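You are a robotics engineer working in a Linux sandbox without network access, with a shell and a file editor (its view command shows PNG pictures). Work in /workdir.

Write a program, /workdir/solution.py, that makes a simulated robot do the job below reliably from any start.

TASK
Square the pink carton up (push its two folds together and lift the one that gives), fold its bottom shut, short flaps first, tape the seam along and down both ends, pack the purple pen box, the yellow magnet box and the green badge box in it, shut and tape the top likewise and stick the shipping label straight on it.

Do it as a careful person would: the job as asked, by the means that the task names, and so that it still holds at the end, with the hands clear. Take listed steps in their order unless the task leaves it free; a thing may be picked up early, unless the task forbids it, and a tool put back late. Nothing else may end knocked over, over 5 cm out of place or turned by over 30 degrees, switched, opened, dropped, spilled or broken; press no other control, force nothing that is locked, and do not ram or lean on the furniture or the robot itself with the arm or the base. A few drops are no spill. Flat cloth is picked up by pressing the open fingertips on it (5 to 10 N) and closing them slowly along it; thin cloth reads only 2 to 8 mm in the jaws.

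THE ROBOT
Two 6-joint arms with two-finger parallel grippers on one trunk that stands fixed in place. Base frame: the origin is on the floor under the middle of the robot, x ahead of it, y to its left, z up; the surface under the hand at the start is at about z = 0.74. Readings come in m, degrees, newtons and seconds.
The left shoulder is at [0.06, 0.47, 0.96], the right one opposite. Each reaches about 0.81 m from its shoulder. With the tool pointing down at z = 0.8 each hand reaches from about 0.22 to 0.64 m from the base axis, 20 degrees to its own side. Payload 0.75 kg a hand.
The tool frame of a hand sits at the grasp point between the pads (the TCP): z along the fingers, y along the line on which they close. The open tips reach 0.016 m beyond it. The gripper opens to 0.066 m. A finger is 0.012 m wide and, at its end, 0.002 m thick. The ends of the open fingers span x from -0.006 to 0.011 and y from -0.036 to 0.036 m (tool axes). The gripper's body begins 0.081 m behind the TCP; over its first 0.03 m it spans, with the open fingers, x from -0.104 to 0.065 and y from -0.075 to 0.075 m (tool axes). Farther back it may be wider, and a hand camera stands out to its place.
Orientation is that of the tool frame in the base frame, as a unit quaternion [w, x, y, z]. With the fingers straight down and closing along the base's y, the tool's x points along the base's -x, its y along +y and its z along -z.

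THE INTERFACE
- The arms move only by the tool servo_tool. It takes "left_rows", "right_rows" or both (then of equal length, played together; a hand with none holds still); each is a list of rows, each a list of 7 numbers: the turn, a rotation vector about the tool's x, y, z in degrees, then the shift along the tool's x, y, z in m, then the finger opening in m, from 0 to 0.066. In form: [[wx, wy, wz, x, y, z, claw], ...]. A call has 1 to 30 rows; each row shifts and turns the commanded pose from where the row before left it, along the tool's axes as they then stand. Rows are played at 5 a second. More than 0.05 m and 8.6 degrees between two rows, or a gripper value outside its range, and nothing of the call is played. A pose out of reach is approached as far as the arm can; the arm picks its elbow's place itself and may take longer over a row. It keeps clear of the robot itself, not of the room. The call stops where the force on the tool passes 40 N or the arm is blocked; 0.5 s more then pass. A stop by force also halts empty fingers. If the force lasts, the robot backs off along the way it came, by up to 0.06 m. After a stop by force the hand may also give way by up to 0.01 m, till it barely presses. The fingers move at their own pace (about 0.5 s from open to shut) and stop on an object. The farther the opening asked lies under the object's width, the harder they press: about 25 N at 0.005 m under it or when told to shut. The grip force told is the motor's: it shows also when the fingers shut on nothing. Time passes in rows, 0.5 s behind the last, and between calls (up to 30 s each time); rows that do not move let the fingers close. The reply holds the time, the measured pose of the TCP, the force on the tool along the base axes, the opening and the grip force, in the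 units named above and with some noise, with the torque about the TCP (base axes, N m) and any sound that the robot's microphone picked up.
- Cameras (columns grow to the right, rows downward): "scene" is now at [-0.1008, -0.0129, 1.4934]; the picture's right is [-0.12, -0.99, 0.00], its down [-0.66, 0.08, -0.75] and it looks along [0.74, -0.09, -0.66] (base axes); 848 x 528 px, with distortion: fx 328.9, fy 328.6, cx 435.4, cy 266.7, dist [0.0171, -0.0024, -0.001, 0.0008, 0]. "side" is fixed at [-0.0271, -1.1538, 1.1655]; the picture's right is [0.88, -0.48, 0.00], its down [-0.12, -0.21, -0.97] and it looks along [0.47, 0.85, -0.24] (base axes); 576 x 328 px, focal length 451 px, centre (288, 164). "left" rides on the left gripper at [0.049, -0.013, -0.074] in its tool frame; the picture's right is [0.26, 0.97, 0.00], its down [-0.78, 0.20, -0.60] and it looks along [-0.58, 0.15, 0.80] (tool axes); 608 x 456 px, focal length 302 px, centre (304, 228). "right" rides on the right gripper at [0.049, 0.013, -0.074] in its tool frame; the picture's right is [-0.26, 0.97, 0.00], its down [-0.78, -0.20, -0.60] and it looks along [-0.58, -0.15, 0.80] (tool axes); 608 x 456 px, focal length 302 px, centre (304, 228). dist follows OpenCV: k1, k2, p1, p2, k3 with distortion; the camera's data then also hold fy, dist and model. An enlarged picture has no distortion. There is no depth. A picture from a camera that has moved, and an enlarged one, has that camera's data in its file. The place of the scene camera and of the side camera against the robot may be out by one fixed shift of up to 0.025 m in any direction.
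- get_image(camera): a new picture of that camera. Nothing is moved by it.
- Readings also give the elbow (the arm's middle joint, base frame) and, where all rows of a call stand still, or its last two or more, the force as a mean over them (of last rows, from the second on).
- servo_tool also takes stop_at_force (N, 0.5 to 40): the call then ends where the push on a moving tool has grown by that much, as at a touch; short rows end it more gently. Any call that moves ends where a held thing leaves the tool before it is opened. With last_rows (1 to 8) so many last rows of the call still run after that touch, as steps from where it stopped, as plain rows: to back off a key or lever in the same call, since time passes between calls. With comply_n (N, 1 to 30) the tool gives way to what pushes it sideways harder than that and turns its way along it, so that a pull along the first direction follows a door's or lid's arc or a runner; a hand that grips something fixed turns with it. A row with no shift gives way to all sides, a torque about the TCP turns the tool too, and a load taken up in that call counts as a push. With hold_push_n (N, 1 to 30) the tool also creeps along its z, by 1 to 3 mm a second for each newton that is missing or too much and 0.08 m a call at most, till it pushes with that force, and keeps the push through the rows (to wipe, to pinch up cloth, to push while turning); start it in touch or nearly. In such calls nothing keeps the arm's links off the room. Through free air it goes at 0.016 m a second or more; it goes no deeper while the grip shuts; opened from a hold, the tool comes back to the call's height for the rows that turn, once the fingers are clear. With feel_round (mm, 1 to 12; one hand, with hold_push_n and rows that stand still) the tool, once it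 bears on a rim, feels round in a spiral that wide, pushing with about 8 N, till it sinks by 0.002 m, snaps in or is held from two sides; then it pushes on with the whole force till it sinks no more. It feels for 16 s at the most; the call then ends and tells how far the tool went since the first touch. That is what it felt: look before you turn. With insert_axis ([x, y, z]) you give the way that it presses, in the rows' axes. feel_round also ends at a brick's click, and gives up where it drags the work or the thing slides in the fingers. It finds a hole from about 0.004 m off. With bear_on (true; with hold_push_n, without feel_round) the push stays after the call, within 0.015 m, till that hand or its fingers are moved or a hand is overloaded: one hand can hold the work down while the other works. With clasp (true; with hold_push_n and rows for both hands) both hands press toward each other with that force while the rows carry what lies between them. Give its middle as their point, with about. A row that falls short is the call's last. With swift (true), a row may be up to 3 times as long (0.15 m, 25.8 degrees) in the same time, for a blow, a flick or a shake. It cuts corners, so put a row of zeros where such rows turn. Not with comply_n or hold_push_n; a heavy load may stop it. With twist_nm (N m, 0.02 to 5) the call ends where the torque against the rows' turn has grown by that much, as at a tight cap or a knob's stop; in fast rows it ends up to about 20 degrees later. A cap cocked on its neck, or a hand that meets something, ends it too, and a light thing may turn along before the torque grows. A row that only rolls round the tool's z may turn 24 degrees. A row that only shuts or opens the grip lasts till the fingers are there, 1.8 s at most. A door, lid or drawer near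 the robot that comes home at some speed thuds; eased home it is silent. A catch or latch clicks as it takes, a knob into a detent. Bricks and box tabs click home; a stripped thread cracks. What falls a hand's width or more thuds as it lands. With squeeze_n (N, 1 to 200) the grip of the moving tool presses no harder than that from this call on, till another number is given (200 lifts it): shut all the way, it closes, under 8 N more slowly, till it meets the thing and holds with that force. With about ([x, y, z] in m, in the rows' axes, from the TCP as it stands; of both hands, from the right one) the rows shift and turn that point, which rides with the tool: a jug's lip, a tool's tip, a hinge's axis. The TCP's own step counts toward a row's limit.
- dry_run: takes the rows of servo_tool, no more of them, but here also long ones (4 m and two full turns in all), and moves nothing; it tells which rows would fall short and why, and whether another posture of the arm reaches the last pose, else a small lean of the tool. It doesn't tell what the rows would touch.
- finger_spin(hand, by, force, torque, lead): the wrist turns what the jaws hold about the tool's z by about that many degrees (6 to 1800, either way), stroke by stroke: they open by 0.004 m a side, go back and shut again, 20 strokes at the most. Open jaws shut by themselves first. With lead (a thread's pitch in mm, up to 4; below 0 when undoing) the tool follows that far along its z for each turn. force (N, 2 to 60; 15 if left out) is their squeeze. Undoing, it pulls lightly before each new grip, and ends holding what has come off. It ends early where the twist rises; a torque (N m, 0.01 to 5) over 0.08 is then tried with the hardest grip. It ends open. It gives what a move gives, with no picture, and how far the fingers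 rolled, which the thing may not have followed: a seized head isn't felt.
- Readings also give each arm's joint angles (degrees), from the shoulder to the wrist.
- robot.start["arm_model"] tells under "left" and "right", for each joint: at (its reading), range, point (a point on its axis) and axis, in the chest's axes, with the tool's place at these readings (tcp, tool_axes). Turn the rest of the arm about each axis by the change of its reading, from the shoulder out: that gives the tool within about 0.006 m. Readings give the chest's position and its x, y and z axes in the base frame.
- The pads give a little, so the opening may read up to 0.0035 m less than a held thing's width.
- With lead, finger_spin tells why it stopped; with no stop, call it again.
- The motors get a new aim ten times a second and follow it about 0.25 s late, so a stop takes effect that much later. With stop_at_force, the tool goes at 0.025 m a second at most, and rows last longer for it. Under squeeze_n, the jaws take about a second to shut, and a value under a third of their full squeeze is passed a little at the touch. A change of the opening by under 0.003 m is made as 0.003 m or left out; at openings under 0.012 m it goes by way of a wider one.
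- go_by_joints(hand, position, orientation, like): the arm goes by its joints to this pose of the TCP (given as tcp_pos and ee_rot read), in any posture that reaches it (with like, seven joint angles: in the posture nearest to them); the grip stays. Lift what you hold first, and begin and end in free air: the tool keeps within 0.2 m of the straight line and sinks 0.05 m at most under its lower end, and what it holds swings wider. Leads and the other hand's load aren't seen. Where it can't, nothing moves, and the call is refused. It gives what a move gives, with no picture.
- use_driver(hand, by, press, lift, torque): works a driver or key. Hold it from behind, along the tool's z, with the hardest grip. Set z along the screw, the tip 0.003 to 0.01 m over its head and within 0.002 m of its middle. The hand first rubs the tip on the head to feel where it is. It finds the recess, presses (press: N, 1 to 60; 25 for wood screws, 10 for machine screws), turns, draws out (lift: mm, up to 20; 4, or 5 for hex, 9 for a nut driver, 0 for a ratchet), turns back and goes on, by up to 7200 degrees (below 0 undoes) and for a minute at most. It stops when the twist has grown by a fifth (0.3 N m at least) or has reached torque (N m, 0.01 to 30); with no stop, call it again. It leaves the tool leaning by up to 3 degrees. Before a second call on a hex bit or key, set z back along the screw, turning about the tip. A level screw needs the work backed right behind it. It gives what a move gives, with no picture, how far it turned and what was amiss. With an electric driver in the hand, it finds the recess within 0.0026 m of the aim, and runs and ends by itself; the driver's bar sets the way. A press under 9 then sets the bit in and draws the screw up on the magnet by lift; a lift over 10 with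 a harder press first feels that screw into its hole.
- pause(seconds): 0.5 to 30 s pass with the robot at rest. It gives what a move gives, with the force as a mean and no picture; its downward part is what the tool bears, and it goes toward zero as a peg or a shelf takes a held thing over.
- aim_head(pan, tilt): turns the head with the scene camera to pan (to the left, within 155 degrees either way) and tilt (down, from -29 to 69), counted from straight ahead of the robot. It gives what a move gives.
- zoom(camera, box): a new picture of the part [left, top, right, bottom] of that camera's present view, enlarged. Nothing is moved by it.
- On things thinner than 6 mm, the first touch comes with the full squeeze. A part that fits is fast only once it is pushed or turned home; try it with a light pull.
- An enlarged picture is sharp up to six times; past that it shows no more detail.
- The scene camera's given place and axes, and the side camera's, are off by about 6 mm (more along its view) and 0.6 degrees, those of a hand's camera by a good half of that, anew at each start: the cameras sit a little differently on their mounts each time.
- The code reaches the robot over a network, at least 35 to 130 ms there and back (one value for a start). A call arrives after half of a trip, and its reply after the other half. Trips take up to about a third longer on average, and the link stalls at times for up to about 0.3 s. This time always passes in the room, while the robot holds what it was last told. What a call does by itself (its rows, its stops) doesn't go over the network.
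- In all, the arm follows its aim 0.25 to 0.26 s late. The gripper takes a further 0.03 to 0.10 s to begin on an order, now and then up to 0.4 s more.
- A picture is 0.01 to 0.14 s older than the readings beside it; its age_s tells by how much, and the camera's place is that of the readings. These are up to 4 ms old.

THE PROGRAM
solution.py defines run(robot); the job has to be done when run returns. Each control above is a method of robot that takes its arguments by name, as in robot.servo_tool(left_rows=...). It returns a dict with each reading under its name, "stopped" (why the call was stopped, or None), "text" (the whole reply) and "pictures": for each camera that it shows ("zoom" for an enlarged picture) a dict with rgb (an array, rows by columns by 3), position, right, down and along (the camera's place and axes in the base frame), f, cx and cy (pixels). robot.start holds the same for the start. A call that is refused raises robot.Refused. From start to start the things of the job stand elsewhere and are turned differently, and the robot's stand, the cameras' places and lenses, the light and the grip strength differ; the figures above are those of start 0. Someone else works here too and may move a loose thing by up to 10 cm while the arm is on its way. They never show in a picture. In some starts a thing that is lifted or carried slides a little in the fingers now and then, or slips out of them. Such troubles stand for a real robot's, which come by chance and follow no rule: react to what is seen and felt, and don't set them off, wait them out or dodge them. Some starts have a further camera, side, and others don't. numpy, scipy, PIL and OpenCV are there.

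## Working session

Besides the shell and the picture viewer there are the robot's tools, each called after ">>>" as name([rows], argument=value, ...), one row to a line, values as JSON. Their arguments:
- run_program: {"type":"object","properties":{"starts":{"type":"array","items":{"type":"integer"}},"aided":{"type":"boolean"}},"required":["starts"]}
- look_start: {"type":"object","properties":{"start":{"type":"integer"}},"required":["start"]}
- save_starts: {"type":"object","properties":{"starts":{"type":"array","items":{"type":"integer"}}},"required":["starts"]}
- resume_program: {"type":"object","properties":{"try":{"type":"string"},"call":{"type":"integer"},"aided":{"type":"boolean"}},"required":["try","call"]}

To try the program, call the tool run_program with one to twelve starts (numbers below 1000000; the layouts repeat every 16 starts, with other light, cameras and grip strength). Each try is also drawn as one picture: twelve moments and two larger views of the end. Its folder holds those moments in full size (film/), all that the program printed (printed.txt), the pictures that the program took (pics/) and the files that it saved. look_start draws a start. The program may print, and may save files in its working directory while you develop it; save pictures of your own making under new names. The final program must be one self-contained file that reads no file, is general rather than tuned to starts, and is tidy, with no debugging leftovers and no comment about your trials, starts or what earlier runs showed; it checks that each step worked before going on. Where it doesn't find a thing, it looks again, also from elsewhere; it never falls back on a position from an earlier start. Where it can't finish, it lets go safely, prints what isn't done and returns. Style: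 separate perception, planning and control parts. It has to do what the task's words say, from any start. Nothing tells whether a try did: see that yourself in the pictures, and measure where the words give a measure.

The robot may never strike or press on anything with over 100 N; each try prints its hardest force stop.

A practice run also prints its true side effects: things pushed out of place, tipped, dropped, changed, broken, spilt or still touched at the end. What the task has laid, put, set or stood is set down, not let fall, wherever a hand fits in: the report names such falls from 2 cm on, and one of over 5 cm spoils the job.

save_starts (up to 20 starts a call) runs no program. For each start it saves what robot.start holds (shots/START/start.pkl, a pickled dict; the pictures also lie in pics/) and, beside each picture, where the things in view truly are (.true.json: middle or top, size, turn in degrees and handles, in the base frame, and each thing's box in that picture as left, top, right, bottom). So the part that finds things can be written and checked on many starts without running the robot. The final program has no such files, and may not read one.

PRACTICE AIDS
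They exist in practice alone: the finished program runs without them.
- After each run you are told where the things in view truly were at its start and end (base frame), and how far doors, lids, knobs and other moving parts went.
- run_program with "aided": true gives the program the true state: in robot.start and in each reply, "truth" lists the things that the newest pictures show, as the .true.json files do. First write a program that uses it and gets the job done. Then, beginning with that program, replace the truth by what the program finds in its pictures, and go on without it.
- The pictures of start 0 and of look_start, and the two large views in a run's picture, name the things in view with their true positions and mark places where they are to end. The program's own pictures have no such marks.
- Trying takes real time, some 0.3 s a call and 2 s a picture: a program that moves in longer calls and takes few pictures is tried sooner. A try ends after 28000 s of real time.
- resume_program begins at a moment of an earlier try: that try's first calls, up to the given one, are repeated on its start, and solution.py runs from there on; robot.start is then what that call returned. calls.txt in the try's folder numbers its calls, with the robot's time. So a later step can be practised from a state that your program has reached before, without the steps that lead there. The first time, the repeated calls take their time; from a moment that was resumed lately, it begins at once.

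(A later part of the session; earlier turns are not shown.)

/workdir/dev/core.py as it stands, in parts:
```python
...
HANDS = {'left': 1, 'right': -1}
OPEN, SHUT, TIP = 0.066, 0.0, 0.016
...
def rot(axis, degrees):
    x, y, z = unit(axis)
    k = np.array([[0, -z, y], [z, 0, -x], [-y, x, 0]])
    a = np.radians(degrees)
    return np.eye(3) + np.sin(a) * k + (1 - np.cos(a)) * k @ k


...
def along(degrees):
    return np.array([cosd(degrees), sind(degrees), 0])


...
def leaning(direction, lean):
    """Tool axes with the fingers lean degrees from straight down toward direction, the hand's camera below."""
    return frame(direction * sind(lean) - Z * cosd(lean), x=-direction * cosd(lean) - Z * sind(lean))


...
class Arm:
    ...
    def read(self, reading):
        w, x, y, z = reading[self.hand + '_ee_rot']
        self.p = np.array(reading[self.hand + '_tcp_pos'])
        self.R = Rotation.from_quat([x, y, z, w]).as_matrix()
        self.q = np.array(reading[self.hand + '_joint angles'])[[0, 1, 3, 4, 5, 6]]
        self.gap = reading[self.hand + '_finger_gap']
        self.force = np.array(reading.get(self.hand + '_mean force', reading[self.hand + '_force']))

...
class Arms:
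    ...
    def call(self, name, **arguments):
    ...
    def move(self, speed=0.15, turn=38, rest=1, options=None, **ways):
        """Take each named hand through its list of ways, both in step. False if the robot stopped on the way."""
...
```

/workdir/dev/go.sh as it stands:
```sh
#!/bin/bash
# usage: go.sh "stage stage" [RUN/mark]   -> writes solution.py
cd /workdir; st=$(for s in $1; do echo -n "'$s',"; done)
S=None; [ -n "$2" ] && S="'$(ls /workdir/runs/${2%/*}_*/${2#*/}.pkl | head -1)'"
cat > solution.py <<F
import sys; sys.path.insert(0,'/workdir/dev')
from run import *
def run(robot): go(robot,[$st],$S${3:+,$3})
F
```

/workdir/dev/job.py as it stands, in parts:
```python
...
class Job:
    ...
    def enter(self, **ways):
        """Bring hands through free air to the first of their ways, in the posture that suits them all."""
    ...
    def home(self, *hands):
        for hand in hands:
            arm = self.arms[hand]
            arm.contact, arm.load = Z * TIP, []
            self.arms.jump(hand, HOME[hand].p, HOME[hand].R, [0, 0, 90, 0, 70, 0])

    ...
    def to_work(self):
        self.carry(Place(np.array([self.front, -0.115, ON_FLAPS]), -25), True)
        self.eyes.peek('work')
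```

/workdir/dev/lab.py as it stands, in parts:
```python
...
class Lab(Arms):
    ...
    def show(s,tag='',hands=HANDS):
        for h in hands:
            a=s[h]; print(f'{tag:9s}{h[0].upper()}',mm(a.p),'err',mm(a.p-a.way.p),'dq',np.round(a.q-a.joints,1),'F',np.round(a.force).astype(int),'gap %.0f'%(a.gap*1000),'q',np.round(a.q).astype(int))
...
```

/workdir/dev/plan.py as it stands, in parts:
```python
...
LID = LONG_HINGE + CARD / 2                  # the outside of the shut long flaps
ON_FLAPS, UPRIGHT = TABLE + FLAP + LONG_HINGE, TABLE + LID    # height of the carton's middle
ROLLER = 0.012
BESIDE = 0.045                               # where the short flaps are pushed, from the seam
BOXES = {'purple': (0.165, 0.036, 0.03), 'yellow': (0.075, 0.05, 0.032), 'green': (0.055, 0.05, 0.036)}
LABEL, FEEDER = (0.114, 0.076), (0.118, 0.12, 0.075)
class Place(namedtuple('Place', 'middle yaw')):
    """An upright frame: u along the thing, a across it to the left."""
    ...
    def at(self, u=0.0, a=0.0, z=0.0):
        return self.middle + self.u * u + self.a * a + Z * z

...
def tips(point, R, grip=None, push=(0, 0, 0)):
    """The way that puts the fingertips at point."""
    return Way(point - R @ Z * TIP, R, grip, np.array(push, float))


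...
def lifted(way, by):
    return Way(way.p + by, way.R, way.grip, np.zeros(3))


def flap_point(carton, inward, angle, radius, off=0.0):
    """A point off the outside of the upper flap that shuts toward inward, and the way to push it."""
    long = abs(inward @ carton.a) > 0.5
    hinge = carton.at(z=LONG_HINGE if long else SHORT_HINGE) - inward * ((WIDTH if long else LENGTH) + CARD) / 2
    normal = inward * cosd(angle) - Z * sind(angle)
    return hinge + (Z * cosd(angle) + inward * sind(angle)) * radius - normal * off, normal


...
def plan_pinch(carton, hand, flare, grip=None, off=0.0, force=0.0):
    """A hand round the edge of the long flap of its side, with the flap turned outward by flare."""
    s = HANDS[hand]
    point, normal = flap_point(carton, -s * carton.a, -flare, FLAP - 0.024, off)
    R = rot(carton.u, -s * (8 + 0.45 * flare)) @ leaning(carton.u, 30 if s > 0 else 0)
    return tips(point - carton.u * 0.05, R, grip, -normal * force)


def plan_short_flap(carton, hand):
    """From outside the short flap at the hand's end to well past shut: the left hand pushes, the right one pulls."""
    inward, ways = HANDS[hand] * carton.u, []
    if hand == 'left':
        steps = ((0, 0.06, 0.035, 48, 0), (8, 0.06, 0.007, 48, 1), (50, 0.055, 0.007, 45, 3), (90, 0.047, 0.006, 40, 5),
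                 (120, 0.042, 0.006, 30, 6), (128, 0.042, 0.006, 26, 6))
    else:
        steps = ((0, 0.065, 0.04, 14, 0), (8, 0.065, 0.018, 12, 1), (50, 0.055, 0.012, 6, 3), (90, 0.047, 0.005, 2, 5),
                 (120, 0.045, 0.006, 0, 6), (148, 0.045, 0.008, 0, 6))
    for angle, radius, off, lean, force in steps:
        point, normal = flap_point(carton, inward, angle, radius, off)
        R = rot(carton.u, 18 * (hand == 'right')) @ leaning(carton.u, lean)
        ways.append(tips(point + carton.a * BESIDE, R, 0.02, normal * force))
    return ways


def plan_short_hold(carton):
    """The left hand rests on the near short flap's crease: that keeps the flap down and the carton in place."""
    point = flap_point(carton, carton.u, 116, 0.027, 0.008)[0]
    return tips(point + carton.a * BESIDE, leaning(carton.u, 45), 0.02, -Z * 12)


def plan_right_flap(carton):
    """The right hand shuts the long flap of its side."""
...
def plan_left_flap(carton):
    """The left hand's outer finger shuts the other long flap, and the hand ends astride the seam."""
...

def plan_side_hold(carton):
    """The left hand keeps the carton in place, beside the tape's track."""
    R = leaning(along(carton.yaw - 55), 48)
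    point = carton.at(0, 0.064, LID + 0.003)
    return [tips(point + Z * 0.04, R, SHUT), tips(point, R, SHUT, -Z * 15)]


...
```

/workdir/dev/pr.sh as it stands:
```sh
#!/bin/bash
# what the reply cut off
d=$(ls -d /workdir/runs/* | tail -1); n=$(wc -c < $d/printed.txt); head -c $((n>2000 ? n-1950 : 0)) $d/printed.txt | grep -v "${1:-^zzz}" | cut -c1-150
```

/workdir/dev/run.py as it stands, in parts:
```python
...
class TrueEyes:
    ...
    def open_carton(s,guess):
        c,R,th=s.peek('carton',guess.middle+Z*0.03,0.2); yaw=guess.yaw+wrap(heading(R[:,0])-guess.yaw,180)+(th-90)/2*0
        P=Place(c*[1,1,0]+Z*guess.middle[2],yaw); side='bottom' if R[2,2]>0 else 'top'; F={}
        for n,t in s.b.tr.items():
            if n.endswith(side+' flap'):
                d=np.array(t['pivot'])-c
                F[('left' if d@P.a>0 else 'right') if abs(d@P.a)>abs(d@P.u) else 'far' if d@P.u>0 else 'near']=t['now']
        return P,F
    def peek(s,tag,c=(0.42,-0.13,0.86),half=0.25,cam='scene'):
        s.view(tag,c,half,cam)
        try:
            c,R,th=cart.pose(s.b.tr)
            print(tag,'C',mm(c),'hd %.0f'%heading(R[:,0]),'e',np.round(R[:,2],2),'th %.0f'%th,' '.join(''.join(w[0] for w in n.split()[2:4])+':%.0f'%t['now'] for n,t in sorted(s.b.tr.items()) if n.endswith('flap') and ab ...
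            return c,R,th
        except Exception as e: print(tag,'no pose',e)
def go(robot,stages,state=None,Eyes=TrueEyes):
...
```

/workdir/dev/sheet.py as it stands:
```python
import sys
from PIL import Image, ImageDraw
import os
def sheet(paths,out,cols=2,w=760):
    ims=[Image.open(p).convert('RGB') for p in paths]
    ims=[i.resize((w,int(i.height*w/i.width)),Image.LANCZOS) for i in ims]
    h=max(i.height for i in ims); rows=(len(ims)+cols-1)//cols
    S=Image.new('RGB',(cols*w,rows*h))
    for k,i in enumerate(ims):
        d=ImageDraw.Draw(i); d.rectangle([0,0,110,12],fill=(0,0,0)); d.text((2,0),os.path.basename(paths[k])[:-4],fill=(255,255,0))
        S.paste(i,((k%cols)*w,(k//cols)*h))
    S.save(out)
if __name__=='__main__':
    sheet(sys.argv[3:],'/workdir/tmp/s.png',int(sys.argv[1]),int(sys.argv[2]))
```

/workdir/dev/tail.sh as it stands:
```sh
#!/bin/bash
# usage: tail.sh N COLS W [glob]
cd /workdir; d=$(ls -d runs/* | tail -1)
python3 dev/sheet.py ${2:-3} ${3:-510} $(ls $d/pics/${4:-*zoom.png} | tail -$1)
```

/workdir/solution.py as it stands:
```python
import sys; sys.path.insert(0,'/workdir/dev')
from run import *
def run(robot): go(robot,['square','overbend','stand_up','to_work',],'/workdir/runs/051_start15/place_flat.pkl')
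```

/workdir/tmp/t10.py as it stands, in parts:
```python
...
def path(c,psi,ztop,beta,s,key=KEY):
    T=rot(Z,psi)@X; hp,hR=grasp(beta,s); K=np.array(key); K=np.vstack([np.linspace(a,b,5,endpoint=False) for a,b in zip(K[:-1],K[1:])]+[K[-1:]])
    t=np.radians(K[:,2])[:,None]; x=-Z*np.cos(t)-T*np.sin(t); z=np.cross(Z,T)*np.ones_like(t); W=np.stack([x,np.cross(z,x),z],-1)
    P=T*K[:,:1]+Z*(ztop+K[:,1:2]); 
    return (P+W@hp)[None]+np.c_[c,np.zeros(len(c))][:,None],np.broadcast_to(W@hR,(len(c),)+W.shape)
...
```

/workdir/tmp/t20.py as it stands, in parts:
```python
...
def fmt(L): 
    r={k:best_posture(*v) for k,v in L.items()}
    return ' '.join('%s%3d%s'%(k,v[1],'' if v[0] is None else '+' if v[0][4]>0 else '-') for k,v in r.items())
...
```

>>> resume_program(try="051_start15", call=52, aided=true)

```text
start 15: the program ran to its end; ended at 182 s after 63 calls; force stops 0; side effects: none; picture: runs/057_start15/film.png
truly, at the start (base frame, m): pink carton middle [0.47, -0.105, 0.742], turned -90.0 degrees; purple pen box middle [0.453, 0.189, 0.755], turned 16.0 degrees; pink carton inside top [0.425, -0.105, 0.828], turned -90.0 degrees; yellow magnet box middle [0.379, 0.06, 0.756], turned 91.0 degrees; green badge box middle [0.477, 0.059, 0.758], turned 7.0 degrees; shipping label middle [0.6, 0.12, 0.815], turned -90.0 degrees; pink carton back bottom flap middle [0.376, -0.275, 0.752], turned to 0.0 degrees (shut 90.0, open 0.0); pink carton front bottom flap middle [0.376, -0.105, 0.742], turned to 0.0 degrees (shut 90.0, open 0.0); pink carton left bottom flap middle [0.38, -0.07, 0.749], turned to 0.0 degrees (shut 90.0, open 0.0); pink carton back wall middle [0.47, -0.275, 0.752], turned to 178.0 degrees (shut 90.0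, open 0.0); pink carton right bottom flap middle [0.38, -0.31, 0.745], turned to -0.0 degrees (shut 90.0, open 0.0); pink carton left wall middle [0.47, -0.07, 0.749], turned to 2.0 degrees (shut 90.0, open 0.0); pink carton right wall middle [0.47, -0.31, 0.745], turned to 2.0 degrees (shut 90.0, open 0.0); pink carton back top flap middle [0.564, -0.275, 0.752], turned to 0.0 degrees (shut 90.0, open 0.0); pink carton front top flap middle [0.564, -0.105, 0.742], turned to 0.0 degrees (shut 90.0, open 0.0); pink carton left top flap middle [0.56, -0.07, 0.749], turned to 0.0 degrees (shut 90.0, open 0.0)
truly, at the end (base frame, m): pink carton middle [0.367, -0.191, 0.876], turned -27.0 degrees; purple pen box middle [0.463, 0.272, 0.755], turned -14.0 degrees; pink carton inside top [0.406, -0.114, 0.921], turned -27.0 degrees; yellow magnet box middle [0.462, 0.373, 0.756], turned 167.0 degrees; green badge box middle [0.382, 0.427, 0.758], turned -13.0 degrees; shipping label middle [0.6, 0.12, 0.815], turned -90.0 degrees; pink carton front bottom flap middle [0.36, -0.204, 0.968], turned to -19.8 degrees (shut 90.0, open 0.0); pink carton right bottom flap middle [0.514, -0.169, 0.966], turned to -0.0 degrees (shut 90.0, open 0.0); teal tape gun middle [0.494, -0.516, 0.769], turned 10.0 degrees; pink carton right wall middle [0.514, -0.169, 0.876], turned to 90.4 degrees (shut 90.0, open 0.0); pink carton front top flap middle [0.367, -0.191, 0.783], turned to 0.2 degrees (shut 90.0, open 0.0); pink carton left bottom flap middle [0.297, -0.058, 0.966], turned to -0.0 degrees (shut 90.0, open 0.0)
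truly, parts that move: pink carton back bottom flap turns from 90 (shut) to 0 (open) degrees: 0 at the start, -43.2 to 0 on the way, -20.4 at the end; pink carton front bottom flap turns from 90 (shut) to 0 (open) degrees: 0 at the start, -42.2 to 0.3 on the way, -19.8 at the end; pink carton left bottom flap turns from 90 (shut) to 0 (open) degrees: 0 at the start, 0 to 0 on the way, -0 at the end; pink carton back wall turns from 90 (shut) to 0 (open) degrees: 178 at the start, 45 to 178 on the way, 89.6 at the end; pink carton right bottom flap turns from 90 (shut) to 0 (open) degrees: -0 at the start, -0 to -0 on the way, -0 at the end; pink carton left wall turns from 90 (shut) to 0 (open) degrees: 2 at the start, 2 to 135 on the way, 90.4 at the end; pink carton right wall turns from 90 (shut) to 0 (open) degrees: 2 at the start, 2 to 135 on the way, 90.4 at the end; pink carton back top flap turns from 90 (shut) to 0 (open) degrees: 0 at the start, 0 to 1.3 on the way, 1.2 at the end
 dq [ 0.5 -0.4 -1.3 -0.7  0.3  0.7] F [ 1 -2 15] gap 66 q [ 41  27  84 -28  94 137]
92 C [ 426 -159  833] hd -93 e [-1.    0.05 -0.  ] th 96 
106      R [ 416 -244  924] err [2 6 7] dq [ 0.5 -0.7 -0.8 -0.1 -0.4  0.4] F [ 5  0 14] gap 66 q [ 44  32  77 -26  97 138]
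106 C [ 422 -140  825] hd -91 e [-1.    0.02 -0.  ] th 107 
over     R [ 410 -178  858] err [-3  1 -8] dq [ 0.1  1.1 -0.2  0.8  0.2 -0.1] F [-4 -5  0] gap 66 q [ 50  48  61 -23 101 141]
over C [415 -84 804] hd -89 e [-1.   -0.02 -0.  ] th 135 
free C [ 417 -144  828] hd -89 e [-1.   -0.02 -0.  ] th 90 
MARK overbend call 82 t 122.0
tube C [ 417 -144  828] hd -89 e [-1.   -0.02 -0.  ] th 90 
   room left 20
   room right 19
   bear ('left', 'right') 5
   bear ('left', 'right') 0
clasp    L [412 -11 843] err [-2 -1  3] dq [ 0.2 -0.3  0.2  0.2  0.2 -0.1] F [-5 14  6] gap 50 q [  40   46   94  114   53 -142]
clasp    R [ 418 -279  839] err [-2 -1 -1] dq [-0.2  0.2  0.3 -0.  -0.  -0.2] F [  2 -14   0] gap 50 q [   0   38  116   82   77 -153]
clasp C [ 423 -147  828] hd -90 e [-1. -0. -0.] th 85 
down     L [351  44 880] err [-1 -2  3] dq [ 0.3 -0.3 -0.1  0.1  0.   0.2] F [-2  6  3] gap 50 q [ 47  37 124 156  73 -82]
down     R [ 438 -210  877] err [-9  7  0] dq [ 1.2 -0.3  0.7 -0.5  0.3 -0.1] F [-2 -5  0] gap 50 q [  9  50  91  80  98 -51]
down C [384 -88 881] hd -73 e [-0.04 -0.    1.  ] th 89 
MARK stand_up call 98 t 151.9
carton C [386 -87 876] hd -72 e [-0.  0.  1.] th 89 
   room left 2
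   room right 24
pinch    L [452  -2 995] err [ 0  2 -8] dq [-0.1 -0.4  2.1  0.  -1.4 -1.1] F [ 3 -3  0] gap 3 q [ 44  38  50  21  69 -30]
pinch    R [284 -68 999] err [-2  0 -5] dq [ 0.2  0.2  0.7  0.  -0.5 -0. ] F [0 1 0] gap 4 q [ 63  17  79  -6  79 136]
pinch C [379 -89 880] hd -70 e [0.04 0.02 1.  ] th 88 bb:-4 fb:-3
moved    L [ 393   -3 1000] err [ 8  7 -2] dq [-0.8 -0.1  0.7 -0.9 -0.5 -0.3] F [2 1 3] gap 4 q [ 59  26  71 -14  55  41]
moved    R [ 315 -176 1001] err [-2 -1 -4] dq [ 0.   0.   0.6  0.2 -0.2 -0.2] F [0 1 0] gap 4 q [48  2 99  3 72 72]
moved C [ 400 -115  882] hd -26 e [0.03 0.04 1.  ] th 88 bb:-3 fb:-6
flare    L [400  38 971] err [-9 -3 -2] dq [ 1.  -0.4  0.9  0.2 -0.4  0. ] F [-1 -7  4] gap 21 q [47 17 95 26 31 12]
flare    R [ 291 -227  977] err [-2  0  2] dq [ 0.1 -0.6  0.3  0.7 -0.1 -0.6] F [2 7 3] gap 21 q [ 39 -18 131  21  41  51]
flare C [ 398 -116  876] hd -27 e [-0. -0.  1.] th 91 bb:-43 fb:-42
work C [ 406 -113  876] hd -27 e [ 0. -0.  1.] th 90 fb:-20
MARK to_work call 115 t 181.9
```

```bash
cd /workdir; dev/pr.sh
```

```text
   room left 19
   room right 31
MARK square call 70 t 100.3
92       L [417 -29 755] err [ 2  3 -3] dq [-0.3  0.2  0.1 -0.2 -0.3 -0.6] F [-2 12  4] gap 66 q [  45   54   78   71   33 -103]
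92       R [ 417 -281  932] err [4 5 9] dq [ 0.5 -0.4 -1.3 -0.7  0.3  0.7] F [ 1 -2 15] gap 66 q [ 41  27  84 -28  94 137]
92 C [ 426 -159  833] hd -93 e [-1.    0.05 -0.  ] th 96 
106      R [ 416 -244  924] err [2 6 7] dq [ 0.5 -0.7 -0.8 -0.1 -0.4  0.4] F [ 5  0 14] gap 66 q [ 44  32  77 -26  97 138]
106 C [ 422 -140  825] hd -91 e [-1.    0.02 -0.  ] th 107 
over     R [ 410 -178  858] err [-3  1 -8] dq [ 0.1  1.1 -0.2  0.8  0.2 -0.1] F [-4 -5  0] gap 66 q [ 50  48  61 -23 101 141]
over C [415 -84 804] hd -89 e [-1.   -0.02 -0.  ] th 135 
free C [ 417 -144  828] hd -89 e [-1.   -
```

```bash
cd /workdir
sed -i "s/leaning(carton.u, 30 if s > 0 else 0)/leaning(carton.u, 36 if s > 0 else 0)/" dev/plan.py
cat >> dev/job.py <<'E'

    def shut_short(self):
        arms = self.arms
        self.carton = carton = self.eyes.open_carton(self.carton)[0]
        ways = {hand: plan_short_flap(carton, hand) for hand in HANDS}
        hold = plan_short_hold(carton)
        self.enter(left=[lifted(ways['left'][0], Z * 0.05)] + ways['left'] + [hold], right=[lifted(ways['right'][0], Z * 0.04)] + ways['right'])
        for k in range(6):
            arms.move(**{hand: w[k] for hand, w in ways.items()}, speed=0.06)
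            arms.show(str(k)); self.eyes.peek(str(k))
        arms.call('pause', seconds=20)
        right = ways['right']
        arms.move(left=hold, right=[lifted(right[4], Z * 0.01), lifted(right[3], Z * 0.02), lifted(right[3], Z * 0.11)], speed=0.08)
        arms.show('hold'); self.eyes.peek('hold')

    def shut_long(self):
        arms, carton = self.arms, self.carton
        ways = plan_right_flap(carton)
        arms.move(right=lifted(arms['right'].way, -carton.a * 0.16))
        self.enter(right=[lifted(ways[0], Z * 0.06 - carton.a * 0.02)] + ways)
        for k, way in enumerate(ways):
            arms.move(right=way, speed=0.06)
            if k: arms.show(str(k), ['right']); self.eyes.peek(str(k))
        ways = plan_left_flap(carton)
        arms.move(left=[lifted(arms['left'].way, -carton.u * 0.03 + Z * 0.03), lifted(arms['left'].way, -carton.u * 0.05 + Z * 0.13)])
        for k, way in enumerate(ways):
            arms.move(left=way, speed=0.06)
            if k: arms.show(str(k), ['left']); self.eyes.peek(str(k))
E
dev/go.sh "shut_short shut_long" 057/to_work
```

```text
(no output)
```

>>> resume_program(try="057_start15", call=115, aided=true)

```text
start 15: the program ran to its end; ended at 254 s after 45 calls; force stops 0; side effects: order carton is still touched; order carton back bottom is still touched; order carton front bottom is still touched; picture: runs/058_start15/film.png
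truly, at the start (base frame, m): pink carton middle [0.47, -0.105, 0.742], turned -90.0 degrees; purple pen box middle [0.453, 0.189, 0.755], turned 16.0 degrees; pink carton inside top [0.425, -0.105, 0.828], turned -90.0 degrees; yellow magnet box middle [0.379, 0.06, 0.756], turned 91.0 degrees; green badge box middle [0.477, 0.059, 0.758], turned 7.0 degrees; shipping label middle [0.6, 0.12, 0.815], turned -90.0 degrees; pink carton back bottom flap middle [0.376, -0.275, 0.752], turned to 0.0 degrees (shut 90.0, open 0.0); pink carton front bottom flap middle [0.376, -0.105, 0.742], turned to 0.0 degrees (shut 90.0, open 0.0); pink carton left bottom flap middle [0.38, -0.07, 0.749], turned to 0.0 degrees (shut 90.0, open 0.0); pink carton back wall middle [0.47, -0.275, 0.752], turned to 178.0 degrees (shut 90.0, open 0.0); pink carton right bottom flap middle [0.38, -0.31, 0.745], turned to -0.0 degrees (shut 90.0, open 0.0); pink carton left wall middle [0.47, -0.07, 0.749], turned to 2.0 degrees (shut 90.0, open 0.0); pink carton right wall middle [0.47, -0.31, 0.745], turned to 2.0 degrees (shut 90.0, open 0.0); pink carton back top flap middle [0.564, -0.275, 0.752], turned to 0.0 degrees (shut 90.0, open 0.0); pink carton front top flap middle [0.564, -0.105, 0.742], turned to 0.0 degrees (shut 90.0, open 0.0); pink carton left top flap middle [0.56, -0.07, 0.749], turned to 0.0 degrees (shut 90.0, open 0.0)
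truly, at the end (base frame, m): pink carton middle [0.376, -0.146, 0.876], turned -3.0 degrees; purple pen box middle [0.463, 0.272, 0.755], turned -14.0 degrees; pink carton inside top [0.381, -0.059, 0.921], turned -3.0 degrees; yellow magnet box middle [0.462, 0.373, 0.756], turned 167.0 degrees; green badge box middle [0.382, 0.427, 0.758], turned -13.0 degrees; shipping label middle [0.6, 0.12, 0.815], turned -90.0 degrees; pink carton front bottom flap middle [0.375, -0.153, 0.97], turned to -10.2 degrees (shut 90.0, open 0.0); pink carton left bottom flap middle [0.303, -0.055, 0.921], turned to 92.9 degrees (shut 90.0, open 0.0); pink carton back bottom flap middle [0.386, -0.016, 0.927], turned to 90.5 degrees (shut 90.0, open 0.0); pink carton left wall middle [0.26, -0.052, 0.876], turned to 89.0 degrees (shut 90.0, open 0.0); pink carton right bottom flap middle [0.461, -0.063, 0.919], turned to 95.0 degrees (shut 90.0, open 0.0); pink carton back wall middle [0.388, 0.028, 0.876], turned to 91.0 degrees (shut 90.0, open 0.0); pink carton front top flap middle [0.376, -0.145, 0.783], turned to 1.0 degrees (shut 90.0, open 0.0); pink carton right wall middle [0.504, -0.066, 0.876], turned to 89.0 degrees (shut 90.0, open 0.0); pink carton left top flap middle [0.26, -0.052, 0.787], turned to -0.0 degrees (shut 90.0, open 0.0); pink carton back top flap middle [0.388, 0.027, 0.783], turned to 0.8 degrees (shut 90.0, open 0.0)
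truly, parts that move: pink carton back bottom flap turns from 90 (shut) to 0 (open) degrees: 0 at the start, -43.2 to 90.5 on the way, 90.5 at the end; pink carton front bottom flap turns from 90 (shut) to 0 (open) degrees: 0 at the start, -42.2 to 0.3 on the way, -10.2 at the end; pink carton left bottom flap turns from 90 (shut) to 0 (open) degrees: 0 at the start, 0 to 141.9 on the way, 92.9 at the end; pink carton back wall turns from 90 (shut) to 0 (open) degrees: 178 at the start, 45 to 178 on the way, 91 at the end; pink carton right bottom flap turns from 90 (shut) to 0 (open) degrees: -0 at the start, -0 to 155.7 on the way, 95 at the end; pink carton left wall turns from 90 (shut) to 0 (open) degrees: 2 at the start, 2 to 135 on the way, 89 at the end; pink carton right wall turns from 90 (shut) to 0 (open) degrees: 2 at the start, 2 to 135 on the way, 89 at the end; pink carton back top flap turns from 90 (shut) to 0 (open) degrees: 0 at the start, 0 to 4.2 on the way, 0.8 at the end
 0.2 -0.7  0.3  0.2 -0.2 -0.3] F [4 1 7] gap 20 q [ 66  33  72 -19  55  47]
5        R [ 514 -134  904] err [  9 -15  -1] dq [-1.6 -0.2  0.5 -0.6 -0.2  0.4] F [-7  0  4] gap 20 q [34 35 70  9 59 59]
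5 C [ 407 -118  876] hd -28 e [-0. -0.  1.] th 88 bb:-20 fb:-20 lb:141 rb:155
hold     L [328 -18 918] err [ -5   7 -11] dq [-0.   0.1  1.2  1.9  0.1 -0.4] F [ 0 -1  3] gap 20 q [ 71  26  91 -48  40  77]
hold     R [ 488 -113 1050] err [-2 -1 -3] dq [ 0.  -0.6  1.5 -0.1 -0.7 -0.4] F [-3 -3 -2] gap 20 q [38 31 49  6 83 65]
hold C [384 -91 876] hd -20 e [ 0. -0.  1.] th 88 bb:-20 fb:-20 lb:122 rb:96
MARK shut_short call 135 t 223.1
   room right 19
1        R [ 355 -211  996] err [-1  0 -3] dq [ 0.   0.4  0.1  0.2  0.3 -0.4] F [-2 -1 -1] gap 35 q [  23   -9  143  115   42 -136]
1 C [382 -92 877] hd -21 e [-0.  0.  1.] th 88 bb:-20 fb:-18 lb:122 rb:96
2        R [ 369 -182  987] err [-3 -1 -7] dq [ 0.1  0.4  0.3 -1.1 -0.1  0.5] F [-3 -4 -1] gap 35 q [  29   -6  135  104   31 -123]
2 C [391 -81 881] hd -18 e [0.02 0.05 1.  ] th 88 bb:-16 fb:-12 lb:126 rb:96
3        R [ 380 -168  964] err [ -1  -5 -12] dq [-0.4  0.8  0.7 -0.8 -0.3  0. ] F [-3 -6  0] gap 35 q [ 33  -1 128  81  24 -99]
3 C [399 -72 881] hd -17 e [0.02 0.06 1.  ] th 88 bb:-13 bt:4 fb:-10 lb:128 rb:96
4        R [ 379 -161  931] err [ -5  -5 -14] dq [-0.2  0.9  0.8 -1.2  0.7  0.2] F [-4 -5  5] gap 35 q [ 36   4 121  44  26 -62]
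4 C [399 -62 876] hd -18 e [ 0. -0.  1.] th 88 bb:-14 bt:3 fb:-14 lb:124 rb:96
1        L [383  20 990] err [2 4 2] dq [-0.5 -0.3 -0.1  0.6  0.5 -0.7] F [1 0 1] gap 66 q [ 62  19  88 -35  43  55]
1 C [400 -60 876] hd -18 e [-0. -0.  1.] th 88 bb:-13 bt:3 fb:-14 lb:86 rb:95
2        L [ 370  -13 1002] err [10 12 -3] dq [-1.3 -0.1  0.3  0.2  1.3 -0.1] F [-1 11 -1] gap 66 q [ 66  24  77 -34  52  56]
2 C [400 -59 884] hd -16 e [-0.02 -0.08  1.  ] th 88 bb:19 fb:-10 ft:-4 lb:86 rb:95
3        L [340 -52 994] err [-6  1 -1] dq [ 0.7 -0.  -0.   0.1  1.1 -0.2] F [ 0 10  1] gap 66 q [ 71  28  71 -35  54  58]
3 C [386 -60 876] hd -4 e [-0.  0.  1.] th 88 bb:50 fb:-10 lb:86 rb:95
4        L [334 -68 969] err [-2  3 -4] dq [ 0.1 -0.1  0.5  0.5  0.5 -0.5] F [1 6 4] gap 66 q [ 72  32  70 -36  53  60]
4 C [384 -60 876] hd -4 e [-0.  0.  1.] th 89 bb:74 fb:-10 lb:88 rb:95
5        L [332 -71 949] err [-3  4  4] dq [ 0.2 -0.9  0.5  0.6  0.9 -0.7] F [-3  6 21] gap 66 q [ 72  34  71 -38  50  64]
5 C [382 -59 876] hd -3 e [ 0. -0.  1.] th 89 bb:90 fb:-10 lb:93 rb:95
MARK shut_long call 160 t 253.8
```

```bash
cd /workdir; dev/pr.sh; dev/tail.sh 12 4 400
```

```text
carton C [ 406 -113  876] hd -27 e [ 0. -0.  1.] th 90 fb:-20
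   room left 27
   room right 15
0        L [274   5 993] err [-2  2 -1] dq [ 0.2 -0.3  0.5 -0.  -0.1  0.1] F [-1 -1  1] gap 20 q [ 78  13  98 -52  47  81]
0        R [ 565 -150  997] err [ 1  0 -5] dq [ 0.1  0.8 -0.4 -0.1  0.4 -0.1] F [6 4 1] gap 20 q [34 36 51 -4 71 63]
0 C [ 406 -114  876] hd -27 e [-0. -0.  1.] th 90 bb:-20 fb:-20
1        L [306 -12 992] err [-2  1 -2] dq [ 0.2 -0.2  0.5  0.3  0.  -0.1] F [-4  5  0] gap 20 q [ 75  18  92 -49  46  75]
1        R [ 538 -134  998] err [ 0  1 -7] dq [-0.   0.5  0.4  0.4 -0.6 -0.1] F [7 2 1] gap 20 q [36 33 57 -2 70 65]
1 C [ 399 -111  876] hd -27 e [-0. -0.  1.] th 88 bb:-20 fb:-20 lb:5 rb:8
2        L [333 -30 973] err [-8 -1 -2] dq [ 0.6 -0.3  0.7  0.6 -0.3 -0. ] F [-5  5  3] gap 20 q [ 71  24  85 -43  45  68]
2        R [ 500 -115  980] err [-1  2 -2] dq [ 0.1  0.2  0.4  0.2 -0.6  0.1] F [7 0 2] gap 20 q [38 30 64  2 67 66]
2 C [ 407 -116  876] hd -26 e [-0. -0.  1.] th 86 bb:-20 fb:-20 lb:35 rb:53
3        L [351 -36 945] err [ 0 -1  4] dq [-0.1 -0.3 -0.   0.1 -0.6 -0. ] F [0 0 6] gap 20 q [ 68  28  81 -37  44  62]
3        R [ 487 -109  939] err [-4  2 -4] dq [ 0.4 -0.1  0.8 -0.2 -0.6  0.6] F [1 2 5] gap 20 q [38 31 70  6 62 64]
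3 C [ 408 -116  876] hd -27 e [-0. -0.  1.] th 88 bb:-20 bt:3 fb:-20 lb:88 rb:90
4        L [342 -32 922] err [-4  0  1] dq [ 0.2 -0.2 -0.1  0.9  0.6 -0.8] F [3 0 7] gap 20 q [ 67  32  75 -23  52  50]
4        R [ 495 -117  916] err [ 0 -3 -5] dq [-0.2  0.3  0.4 -0.2 -0.   0.1] F [-3  3  3] gap 20 q [36 33 70  9 61 60]
4 C [ 408 -117  876] hd -27 e [-0. -0.  1.] th 88 bb:-20 bt:2 fb:-20 lb:138 rb:119
5        L [342 -32 921] err [-2  0  5] dq [ 0.2 -0.7  0.3  0.2 -0.2 -0.3] F [4 1 7] gap 20 q [ 66  33  72 -19  55  47]
5        R [ 514 -134  904] err [  9 -15  -1] dq [-1.6 -0.2  0.5 -0.6 -0.2  0.4] F [-7  0  4] gap 20 q [34 35 70  9 59 59]
5 C [ 407 -118  876] hd -28 e [-0. -0.  1.] th 88 bb:-20 fb:-20 lb:141 rb:155
hold     L [328 -18 918] err [ -5   7 -11] dq [-0.   0.1  1.2  1.9  0.1 -0.4] F [ 0 -1  3] gap 20 q [ 71  26  91 -48  40  77]
hold     R [ 488 -113 1050] err [-2 -1 -3] dq [ 0.  -0.6  1.5 -0.1 -0.7 -0.4] F [-3 -3 -2] gap 20 q [38 31 49  6 83 65]
hold C [384 -91 876] hd -20
```

View /workdir/tmp/s.png

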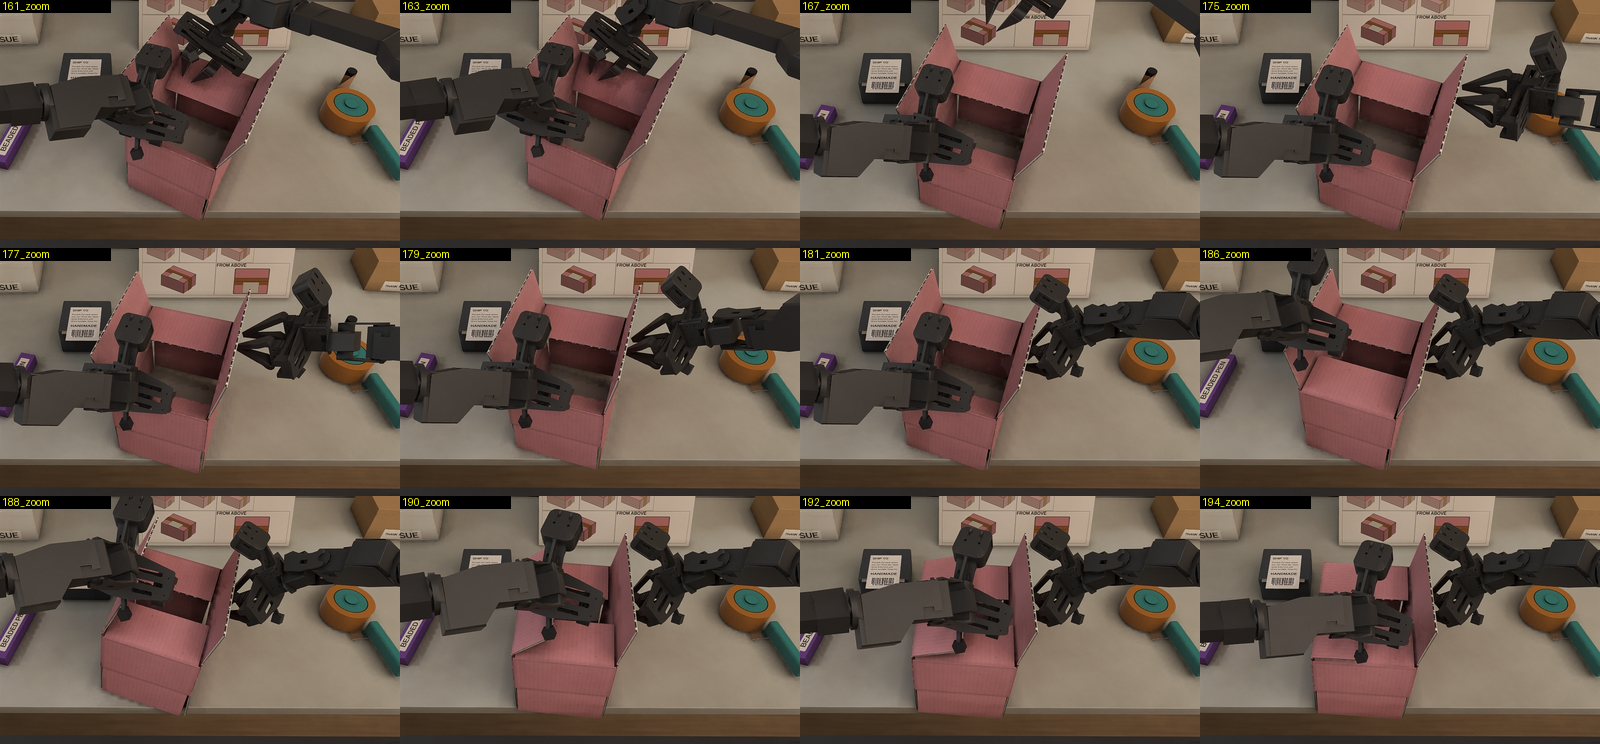

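```bash
cd /workdir; python3 - <<'E'
s=open('dev/plan.py').read()
a=s.index("def plan_short_flap"); b=s.index("def plan_side_hold")
s=s[:a]+'''def plan_short_flap(carton, hand, last):
    """From outside the short flap at the hand's end to well past shut: the left hand pushes, the right one pulls."""
    inward, ways = HANDS[hand] * carton.u, []
    angles = (0, 8, 50, 90, 120, last)
    leans = (48, 48, 45, 38, 24, 8) if hand == 'left' else (14, 12, 6, 2, 0, 0)
    offs = (0.035, 0.009, 0.007, 0.006, 0.007, 0.008) if hand == 'left' else (0.04, 0.018, 0.012, 0.005, 0.006, 0.008)
    for angle, lean, off, radius, force in zip(angles, leans, offs, (0.064, 0.064, 0.056, 0.048, 0.046, 0.046), (0, 1, 3, 4, 4, 4)):
        point, normal = flap_point(carton, inward, angle, radius, off)
        R = rot(carton.u, 14 * (hand == 'right')) @ leaning(carton.u, lean)
        ways.append(tips(point + carton.a * 0.012, R, 0.03, normal * force))
    return ways


def plan_long_flap(carton, hand):
    """From outside the long flap of the hand's side until it is shut."""
    inward, ways = -HANDS[hand] * carton.a, []
    for angle, radius, lean, off, force in ((-26, 0.066, 70, 0.035, 0), (0, 0.066, 70, 0.007, 2), (30, 0.064, 64, 0.007, 4),
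                                            (55, 0.058, 56, 0.006, 5), (90, 0.05, 47, 0.006, 7)):
        point, normal = flap_point(carton, inward, angle, radius, off)
        ways.append(tips(point - carton.u * 0.02, leaning(inward, lean), 0.05, normal * force))
    return ways


def plan_straddle(carton):
    """The left hand presses both long flaps down, a finger on each side of the seam."""
    R = leaning(along(carton.yaw - 12), 42)
    return [tips(carton.at(-0.065, 0, LID + z), R, OPEN, -Z * force) for z, force in ((0.11, 0), (0.06, 0), (0.004, 10))]


'''+s[b:]
s=s.replace("BESIDE = 0.045                               # where the short flaps are pushed, from the seam\n","")
open('dev/plan.py','w').write(s)
s=open('dev/job.py').read()
a=s.index("    def shut_short")
s=s[:a]+'''    def shut_short(self, near=152):
        arms = self.arms
        self.carton = carton = self.eyes.open_carton(self.carton)[0]
        ways = {'left': plan_short_flap(carton, 'left', near), 'right': plan_short_flap(carton, 'right', 152)}
        self.enter(**{hand: [lifted(w[0], Z * 0.04)] + w for hand, w in ways.items()})
        arms.move(**ways, speed=0.06)
        arms.show('short'); self.eyes.peek('short')
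        arms.call('pause', seconds=20)
        arms.move(**{hand: [lifted(w[4], Z * 0.005), lifted(w[3], Z * 0.015), lifted(w[3], Z * 0.11)] for hand, w in ways.items()}, speed=0.08)
        self.home(*HANDS)

    def shut_long(self):
        arms = self.arms
        self.carton = carton = self.eyes.open_carton(self.carton)[0]
        ways = {hand: plan_long_flap(carton, hand) for hand in HANDS}
        self.enter(**{hand: [lifted(w[0], Z * 0.06)] + w for hand, w in ways.items()})
        arms.move(**{hand: w[:2] for hand, w in ways.items()}, speed=0.06)
        for k in (2, 3, 4):
            arms.move(**{hand: w[k] for hand, w in ways.items()}, speed=0.06)
            arms.show(str(k)); self.eyes.peek(str(k))
        arms.call('pause', seconds=10)
        arms.move(**{hand: [lifted(w[3], Z * 0.01), lifted(w[2], Z * 0.02), lifted(w[1], Z * 0.06)] for hand, w in ways.items()}, speed=0.08)
        self.home(*HANDS)
        self.eyes.peek('long')
'''
open('dev/job.py','w').write(s)
E
cat > solution.py <<'E'
import sys; sys.path.insert(0,'/workdir/dev')
from run import *
def sh(j): j.shut_short(124)
def run(robot): go(robot,[sh,'shut_long'],'/workdir/runs/057_start15/to_work.pkl')
E
```

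```text
(no output)
```

>>> resume_program(try="057_start15", call=115, aided=true)

```text
start 15: the program ran to its end; ended at 189 s after 6 calls; force stops 0; side effects: none; picture: runs/059_start15/film.png
truly, at the start (base frame, m): pink carton middle [0.47, -0.105, 0.742], turned -90.0 degrees; purple pen box middle [0.453, 0.189, 0.755], turned 16.0 degrees; pink carton inside top [0.425, -0.105, 0.828], turned -90.0 degrees; yellow magnet box middle [0.379, 0.06, 0.756], turned 91.0 degrees; green badge box middle [0.477, 0.059, 0.758], turned 7.0 degrees; shipping label middle [0.6, 0.12, 0.815], turned -90.0 degrees; pink carton back bottom flap middle [0.376, -0.275, 0.752], turned to 0.0 degrees (shut 90.0, open 0.0); pink carton front bottom flap middle [0.376, -0.105, 0.742], turned to 0.0 degrees (shut 90.0, open 0.0); pink carton left bottom flap middle [0.38, -0.07, 0.749], turned to 0.0 degrees (shut 90.0, open 0.0); pink carton back wall middle [0.47, -0.275, 0.752], turned to 178.0 degrees (shut 90.0, open 0.0); pink carton right bottom flap middle [0.38, -0.31, 0.745], turned to -0.0 degrees (shut 90.0, open 0.0); pink carton left wall middle [0.47, -0.07, 0.749], turned to 2.0 degrees (shut 90.0, open 0.0); pink carton right wall middle [0.47, -0.31, 0.745], turned to 2.0 degrees (shut 90.0, open 0.0); pink carton back top flap middle [0.564, -0.275, 0.752], turned to 0.0 degrees (shut 90.0, open 0.0); pink carton front top flap middle [0.564, -0.105, 0.742], turned to 0.0 degrees (shut 90.0, open 0.0); pink carton left top flap middle [0.56, -0.07, 0.749], turned to 0.0 degrees (shut 90.0, open 0.0)
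truly, at the end (base frame, m): pink carton middle [0.367, -0.191, 0.876], turned -27.0 degrees; purple pen box middle [0.463, 0.272, 0.755], turned -14.0 degrees; pink carton inside top [0.406, -0.114, 0.921], turned -27.0 degrees; yellow magnet box middle [0.462, 0.373, 0.756], turned 167.0 degrees; green badge box middle [0.382, 0.427, 0.758], turned -13.0 degrees; shipping label middle [0.6, 0.12, 0.815], turned -90.0 degrees; pink carton right bottom flap middle [0.514, -0.169, 0.966], turned to -0.0 degrees (shut 90.0, open 0.0); pink carton left bottom flap middle [0.297, -0.058, 0.966], turned to -0.0 degrees (shut 90.0, open 0.0); pink carton left wall middle [0.297, -0.058, 0.876], turned to 90.4 degrees (shut 90.0, open 0.0); pink carton right wall middle [0.514, -0.169, 0.876], turned to 90.4 degrees (shut 90.0, open 0.0); pink carton back bottom flap middle [0.451, -0.023, 0.968], turned to -20.4 degrees (shut 90.0, open 0.0); pink carton front bottom flap middle [0.36, -0.204, 0.968], turned to -19.8 degrees (shut 90.0, open 0.0); pink carton back wall middle [0.445, -0.036, 0.876], turned to 89.6 degrees (shut 90.0, open 0.0); pink carton left top flap middle [0.297, -0.058, 0.787], turned to 0.0 degrees (shut 90.0, open 0.0); pink carton right top flap middle [0.514, -0.169, 0.787], turned to -0.0 degrees (shut 90.0, open 0.0); pink carton back top flap middle [0.444, -0.037, 0.783], turned to 1.2 degrees (shut 90.0, open 0.0)
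truly, parts that move: pink carton back bottom flap turns from 90 (shut) to 0 (open) degrees: 0 at the start, -20.4 to 0 on the way, -20.4 at the end; pink carton front bottom flap turns from 90 (shut) to 0 (open) degrees: 0 at the start, -19.8 to 0 on the way, -19.8 at the end; pink carton left bottom flap turns from 90 (shut) to 0 (open) degrees: 0 at the start, 0 to 0 on the way, -0 at the end; pink carton back wall turns from 90 (shut) to 0 (open) degrees: 178 at the start, 89.6 to 178 on the way, 89.6 at the end; pink carton right bottom flap turns from 90 (shut) to 0 (open) degrees: -0 at the start, -0 to -0 on the way, -0 at the end; pink carton left wall turns from 90 (shut) to 0 (open) degrees: 2 at the start, 2 to 90.4 on the way, 90.4 at the end; pink carton right wall turns from 90 (shut) to 0 (open) degrees: 2 at the start, 2 to 90.4 on the way, 90.4 at the end; pink carton back top flap turns from 90 (shut) to 0 (open) degrees: 0 at the start, 0 to 1.2 on the way, 1.2 at the end
carton C [ 406 -113  876] hd -27 e [ 0. -0.  1.] th 90 fb:-20
   room left -1
   room right 24
TROUBLE sh the left arm does not reach [ 0.339 -0.066  0.92 ]
trouble C [ 406 -114  876] hd -27 e [-0. -0.  1.] th 90 bb:-20 fb:-20
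```

```bash
cd /workdir; python3 - <<'E'
s=open('dev/plan.py').read()
a=s.index("def plan_short_flap"); b=s.index("def plan_long_flap")
s=s[:a]+'''def plan_short_flap(carton, hand, last):
    """From outside the short flap at the hand's end to well past shut: the left hand pushes, the right one pulls."""
    inward, ways = HANDS[hand] * carton.u, []
    if hand == 'left':
        stances = ((48, 0, 0.035), (48, 0, 0.009), (45, 0, 0.007), (38, 0, 0.006), (24, -3, 0.007), (13, -7, 0.008))
    else:
        stances = ((14, 16, 0.04), (12, 16, 0.018), (6, 14, 0.012), (4, 10, 0.005), (3, 6, 0.006), (2, 5, 0.008))
    for angle, radius, force, (lean, roll, off) in zip((0, 8, 50, 90, 120, last), (0.064, 0.064, 0.056, 0.048, 0.046, 0.046),
                                                       (0, 1, 3, 4, 4, 4), stances):
        point, normal = flap_point(carton, inward, angle, radius, off)
        ways.append(tips(point, rot(carton.u, roll) @ leaning(carton.u, lean), 0.03, normal * force))
    return ways


'''+s[b:]
open('dev/plan.py','w').write(s)
E
cat > tmp/t22.py <<'E'
import sys; sys.path.insert(0,'/workdir/dev'); sys.path.insert(0,'/workdir/tmp')
from t20 import *
for top in (0,1):
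  for x,y,yaw in ((0.40,-0.115,-25),(0.42,-0.115,-25),(0.425,-0.125,-30),(0.40,-0.10,-20),(0.40,-0.105,-28),(0.42,-0.105,-28),(0.43,-0.095,-24)):
    C=Place(np.array([x,y,UPRIGHT if top else ON_FLAPS]),yaw); L={}
    for h in HANDS:
        w=plan_short_flap(C,h,152); L['sh'+h[0]]=(h,[lifted(w[0],Z*0.04)]+w+[lifted(w[3],Z*0.11)])
        w=plan_long_flap(C,h); L['lo'+h[0]]=(h,[lifted(w[0],Z*0.06)]+w)
    L['str']=('left',plan_straddle(C)); L['side']=('left',plan_side_hold(C));L['both']=('left',plan_straddle(C)+plan_side_hold(C))
    print(top,x,y,yaw,fmt(L))
E
python3 tmp/t22.py
```

```text
0 0.4 -0.115 -25 shl 21+ lol 18+ shr 30+ lor 17+ str 34+ side 31+ both 17+
0 0.42 -0.115 -25 shl 18+ lol  7+ shr 23+ lor 19+ str 31+ side 33+ both 18+
0 0.425 -0.125 -30 shl 18+ lol-90 shr 27+ lor 15+ str 30+ side 27+ both 20+
0 0.4 -0.1 -20 shl 22+ lol 26+ shr 23+ lor 22+ str 35+ side 26+ both 16+
0 0.4 -0.105 -28 shl 29+ lol 17+ shr 29+ lor 13+ str 33+ side 35+ both 17+
0 0.42 -0.105 -28 shl 27+ lol  4+ shr 22+ lor 15+ str 33+ side 32+ both 18+
0 0.43 -0.095 -24 shl 25+ lol 15+ shr 10+ lor 20+ str 35+ side 34+ both 17+
1 0.4 -0.115 -25 shl 20+ lol 14+ shr 29+ lor 16- str 28+ side 24+ both  2+
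1 0.42 -0.115 -25 shl 18+ lol 10+ shr 26+ lor 17- str 27+ side 26+ both  5+
1 0.425 -0.125 -30 shl 17+ lol-90+ shr 28+ lor 14- str 24+ side 21+ both 10+
1 0.4 -0.1 -20 shl 22+ lol 21+ shr 26+ lor 19- str 31+ side 18+ both  0+
1 0.4 -0.105 -28 shl 23+ lol 14+ shr 29+ lor 13- str 23+ side 27+ both  1+
1 0.42 -0.105 -28 shl 21+ lol  9+ shr 26+ lor 13- str 23+ side 26+ both  6+
1 0.43 -0.095 -24 shl 21+ lol 13+ shr 21+ lor 16- str 26+ side 26+ both  2+
```

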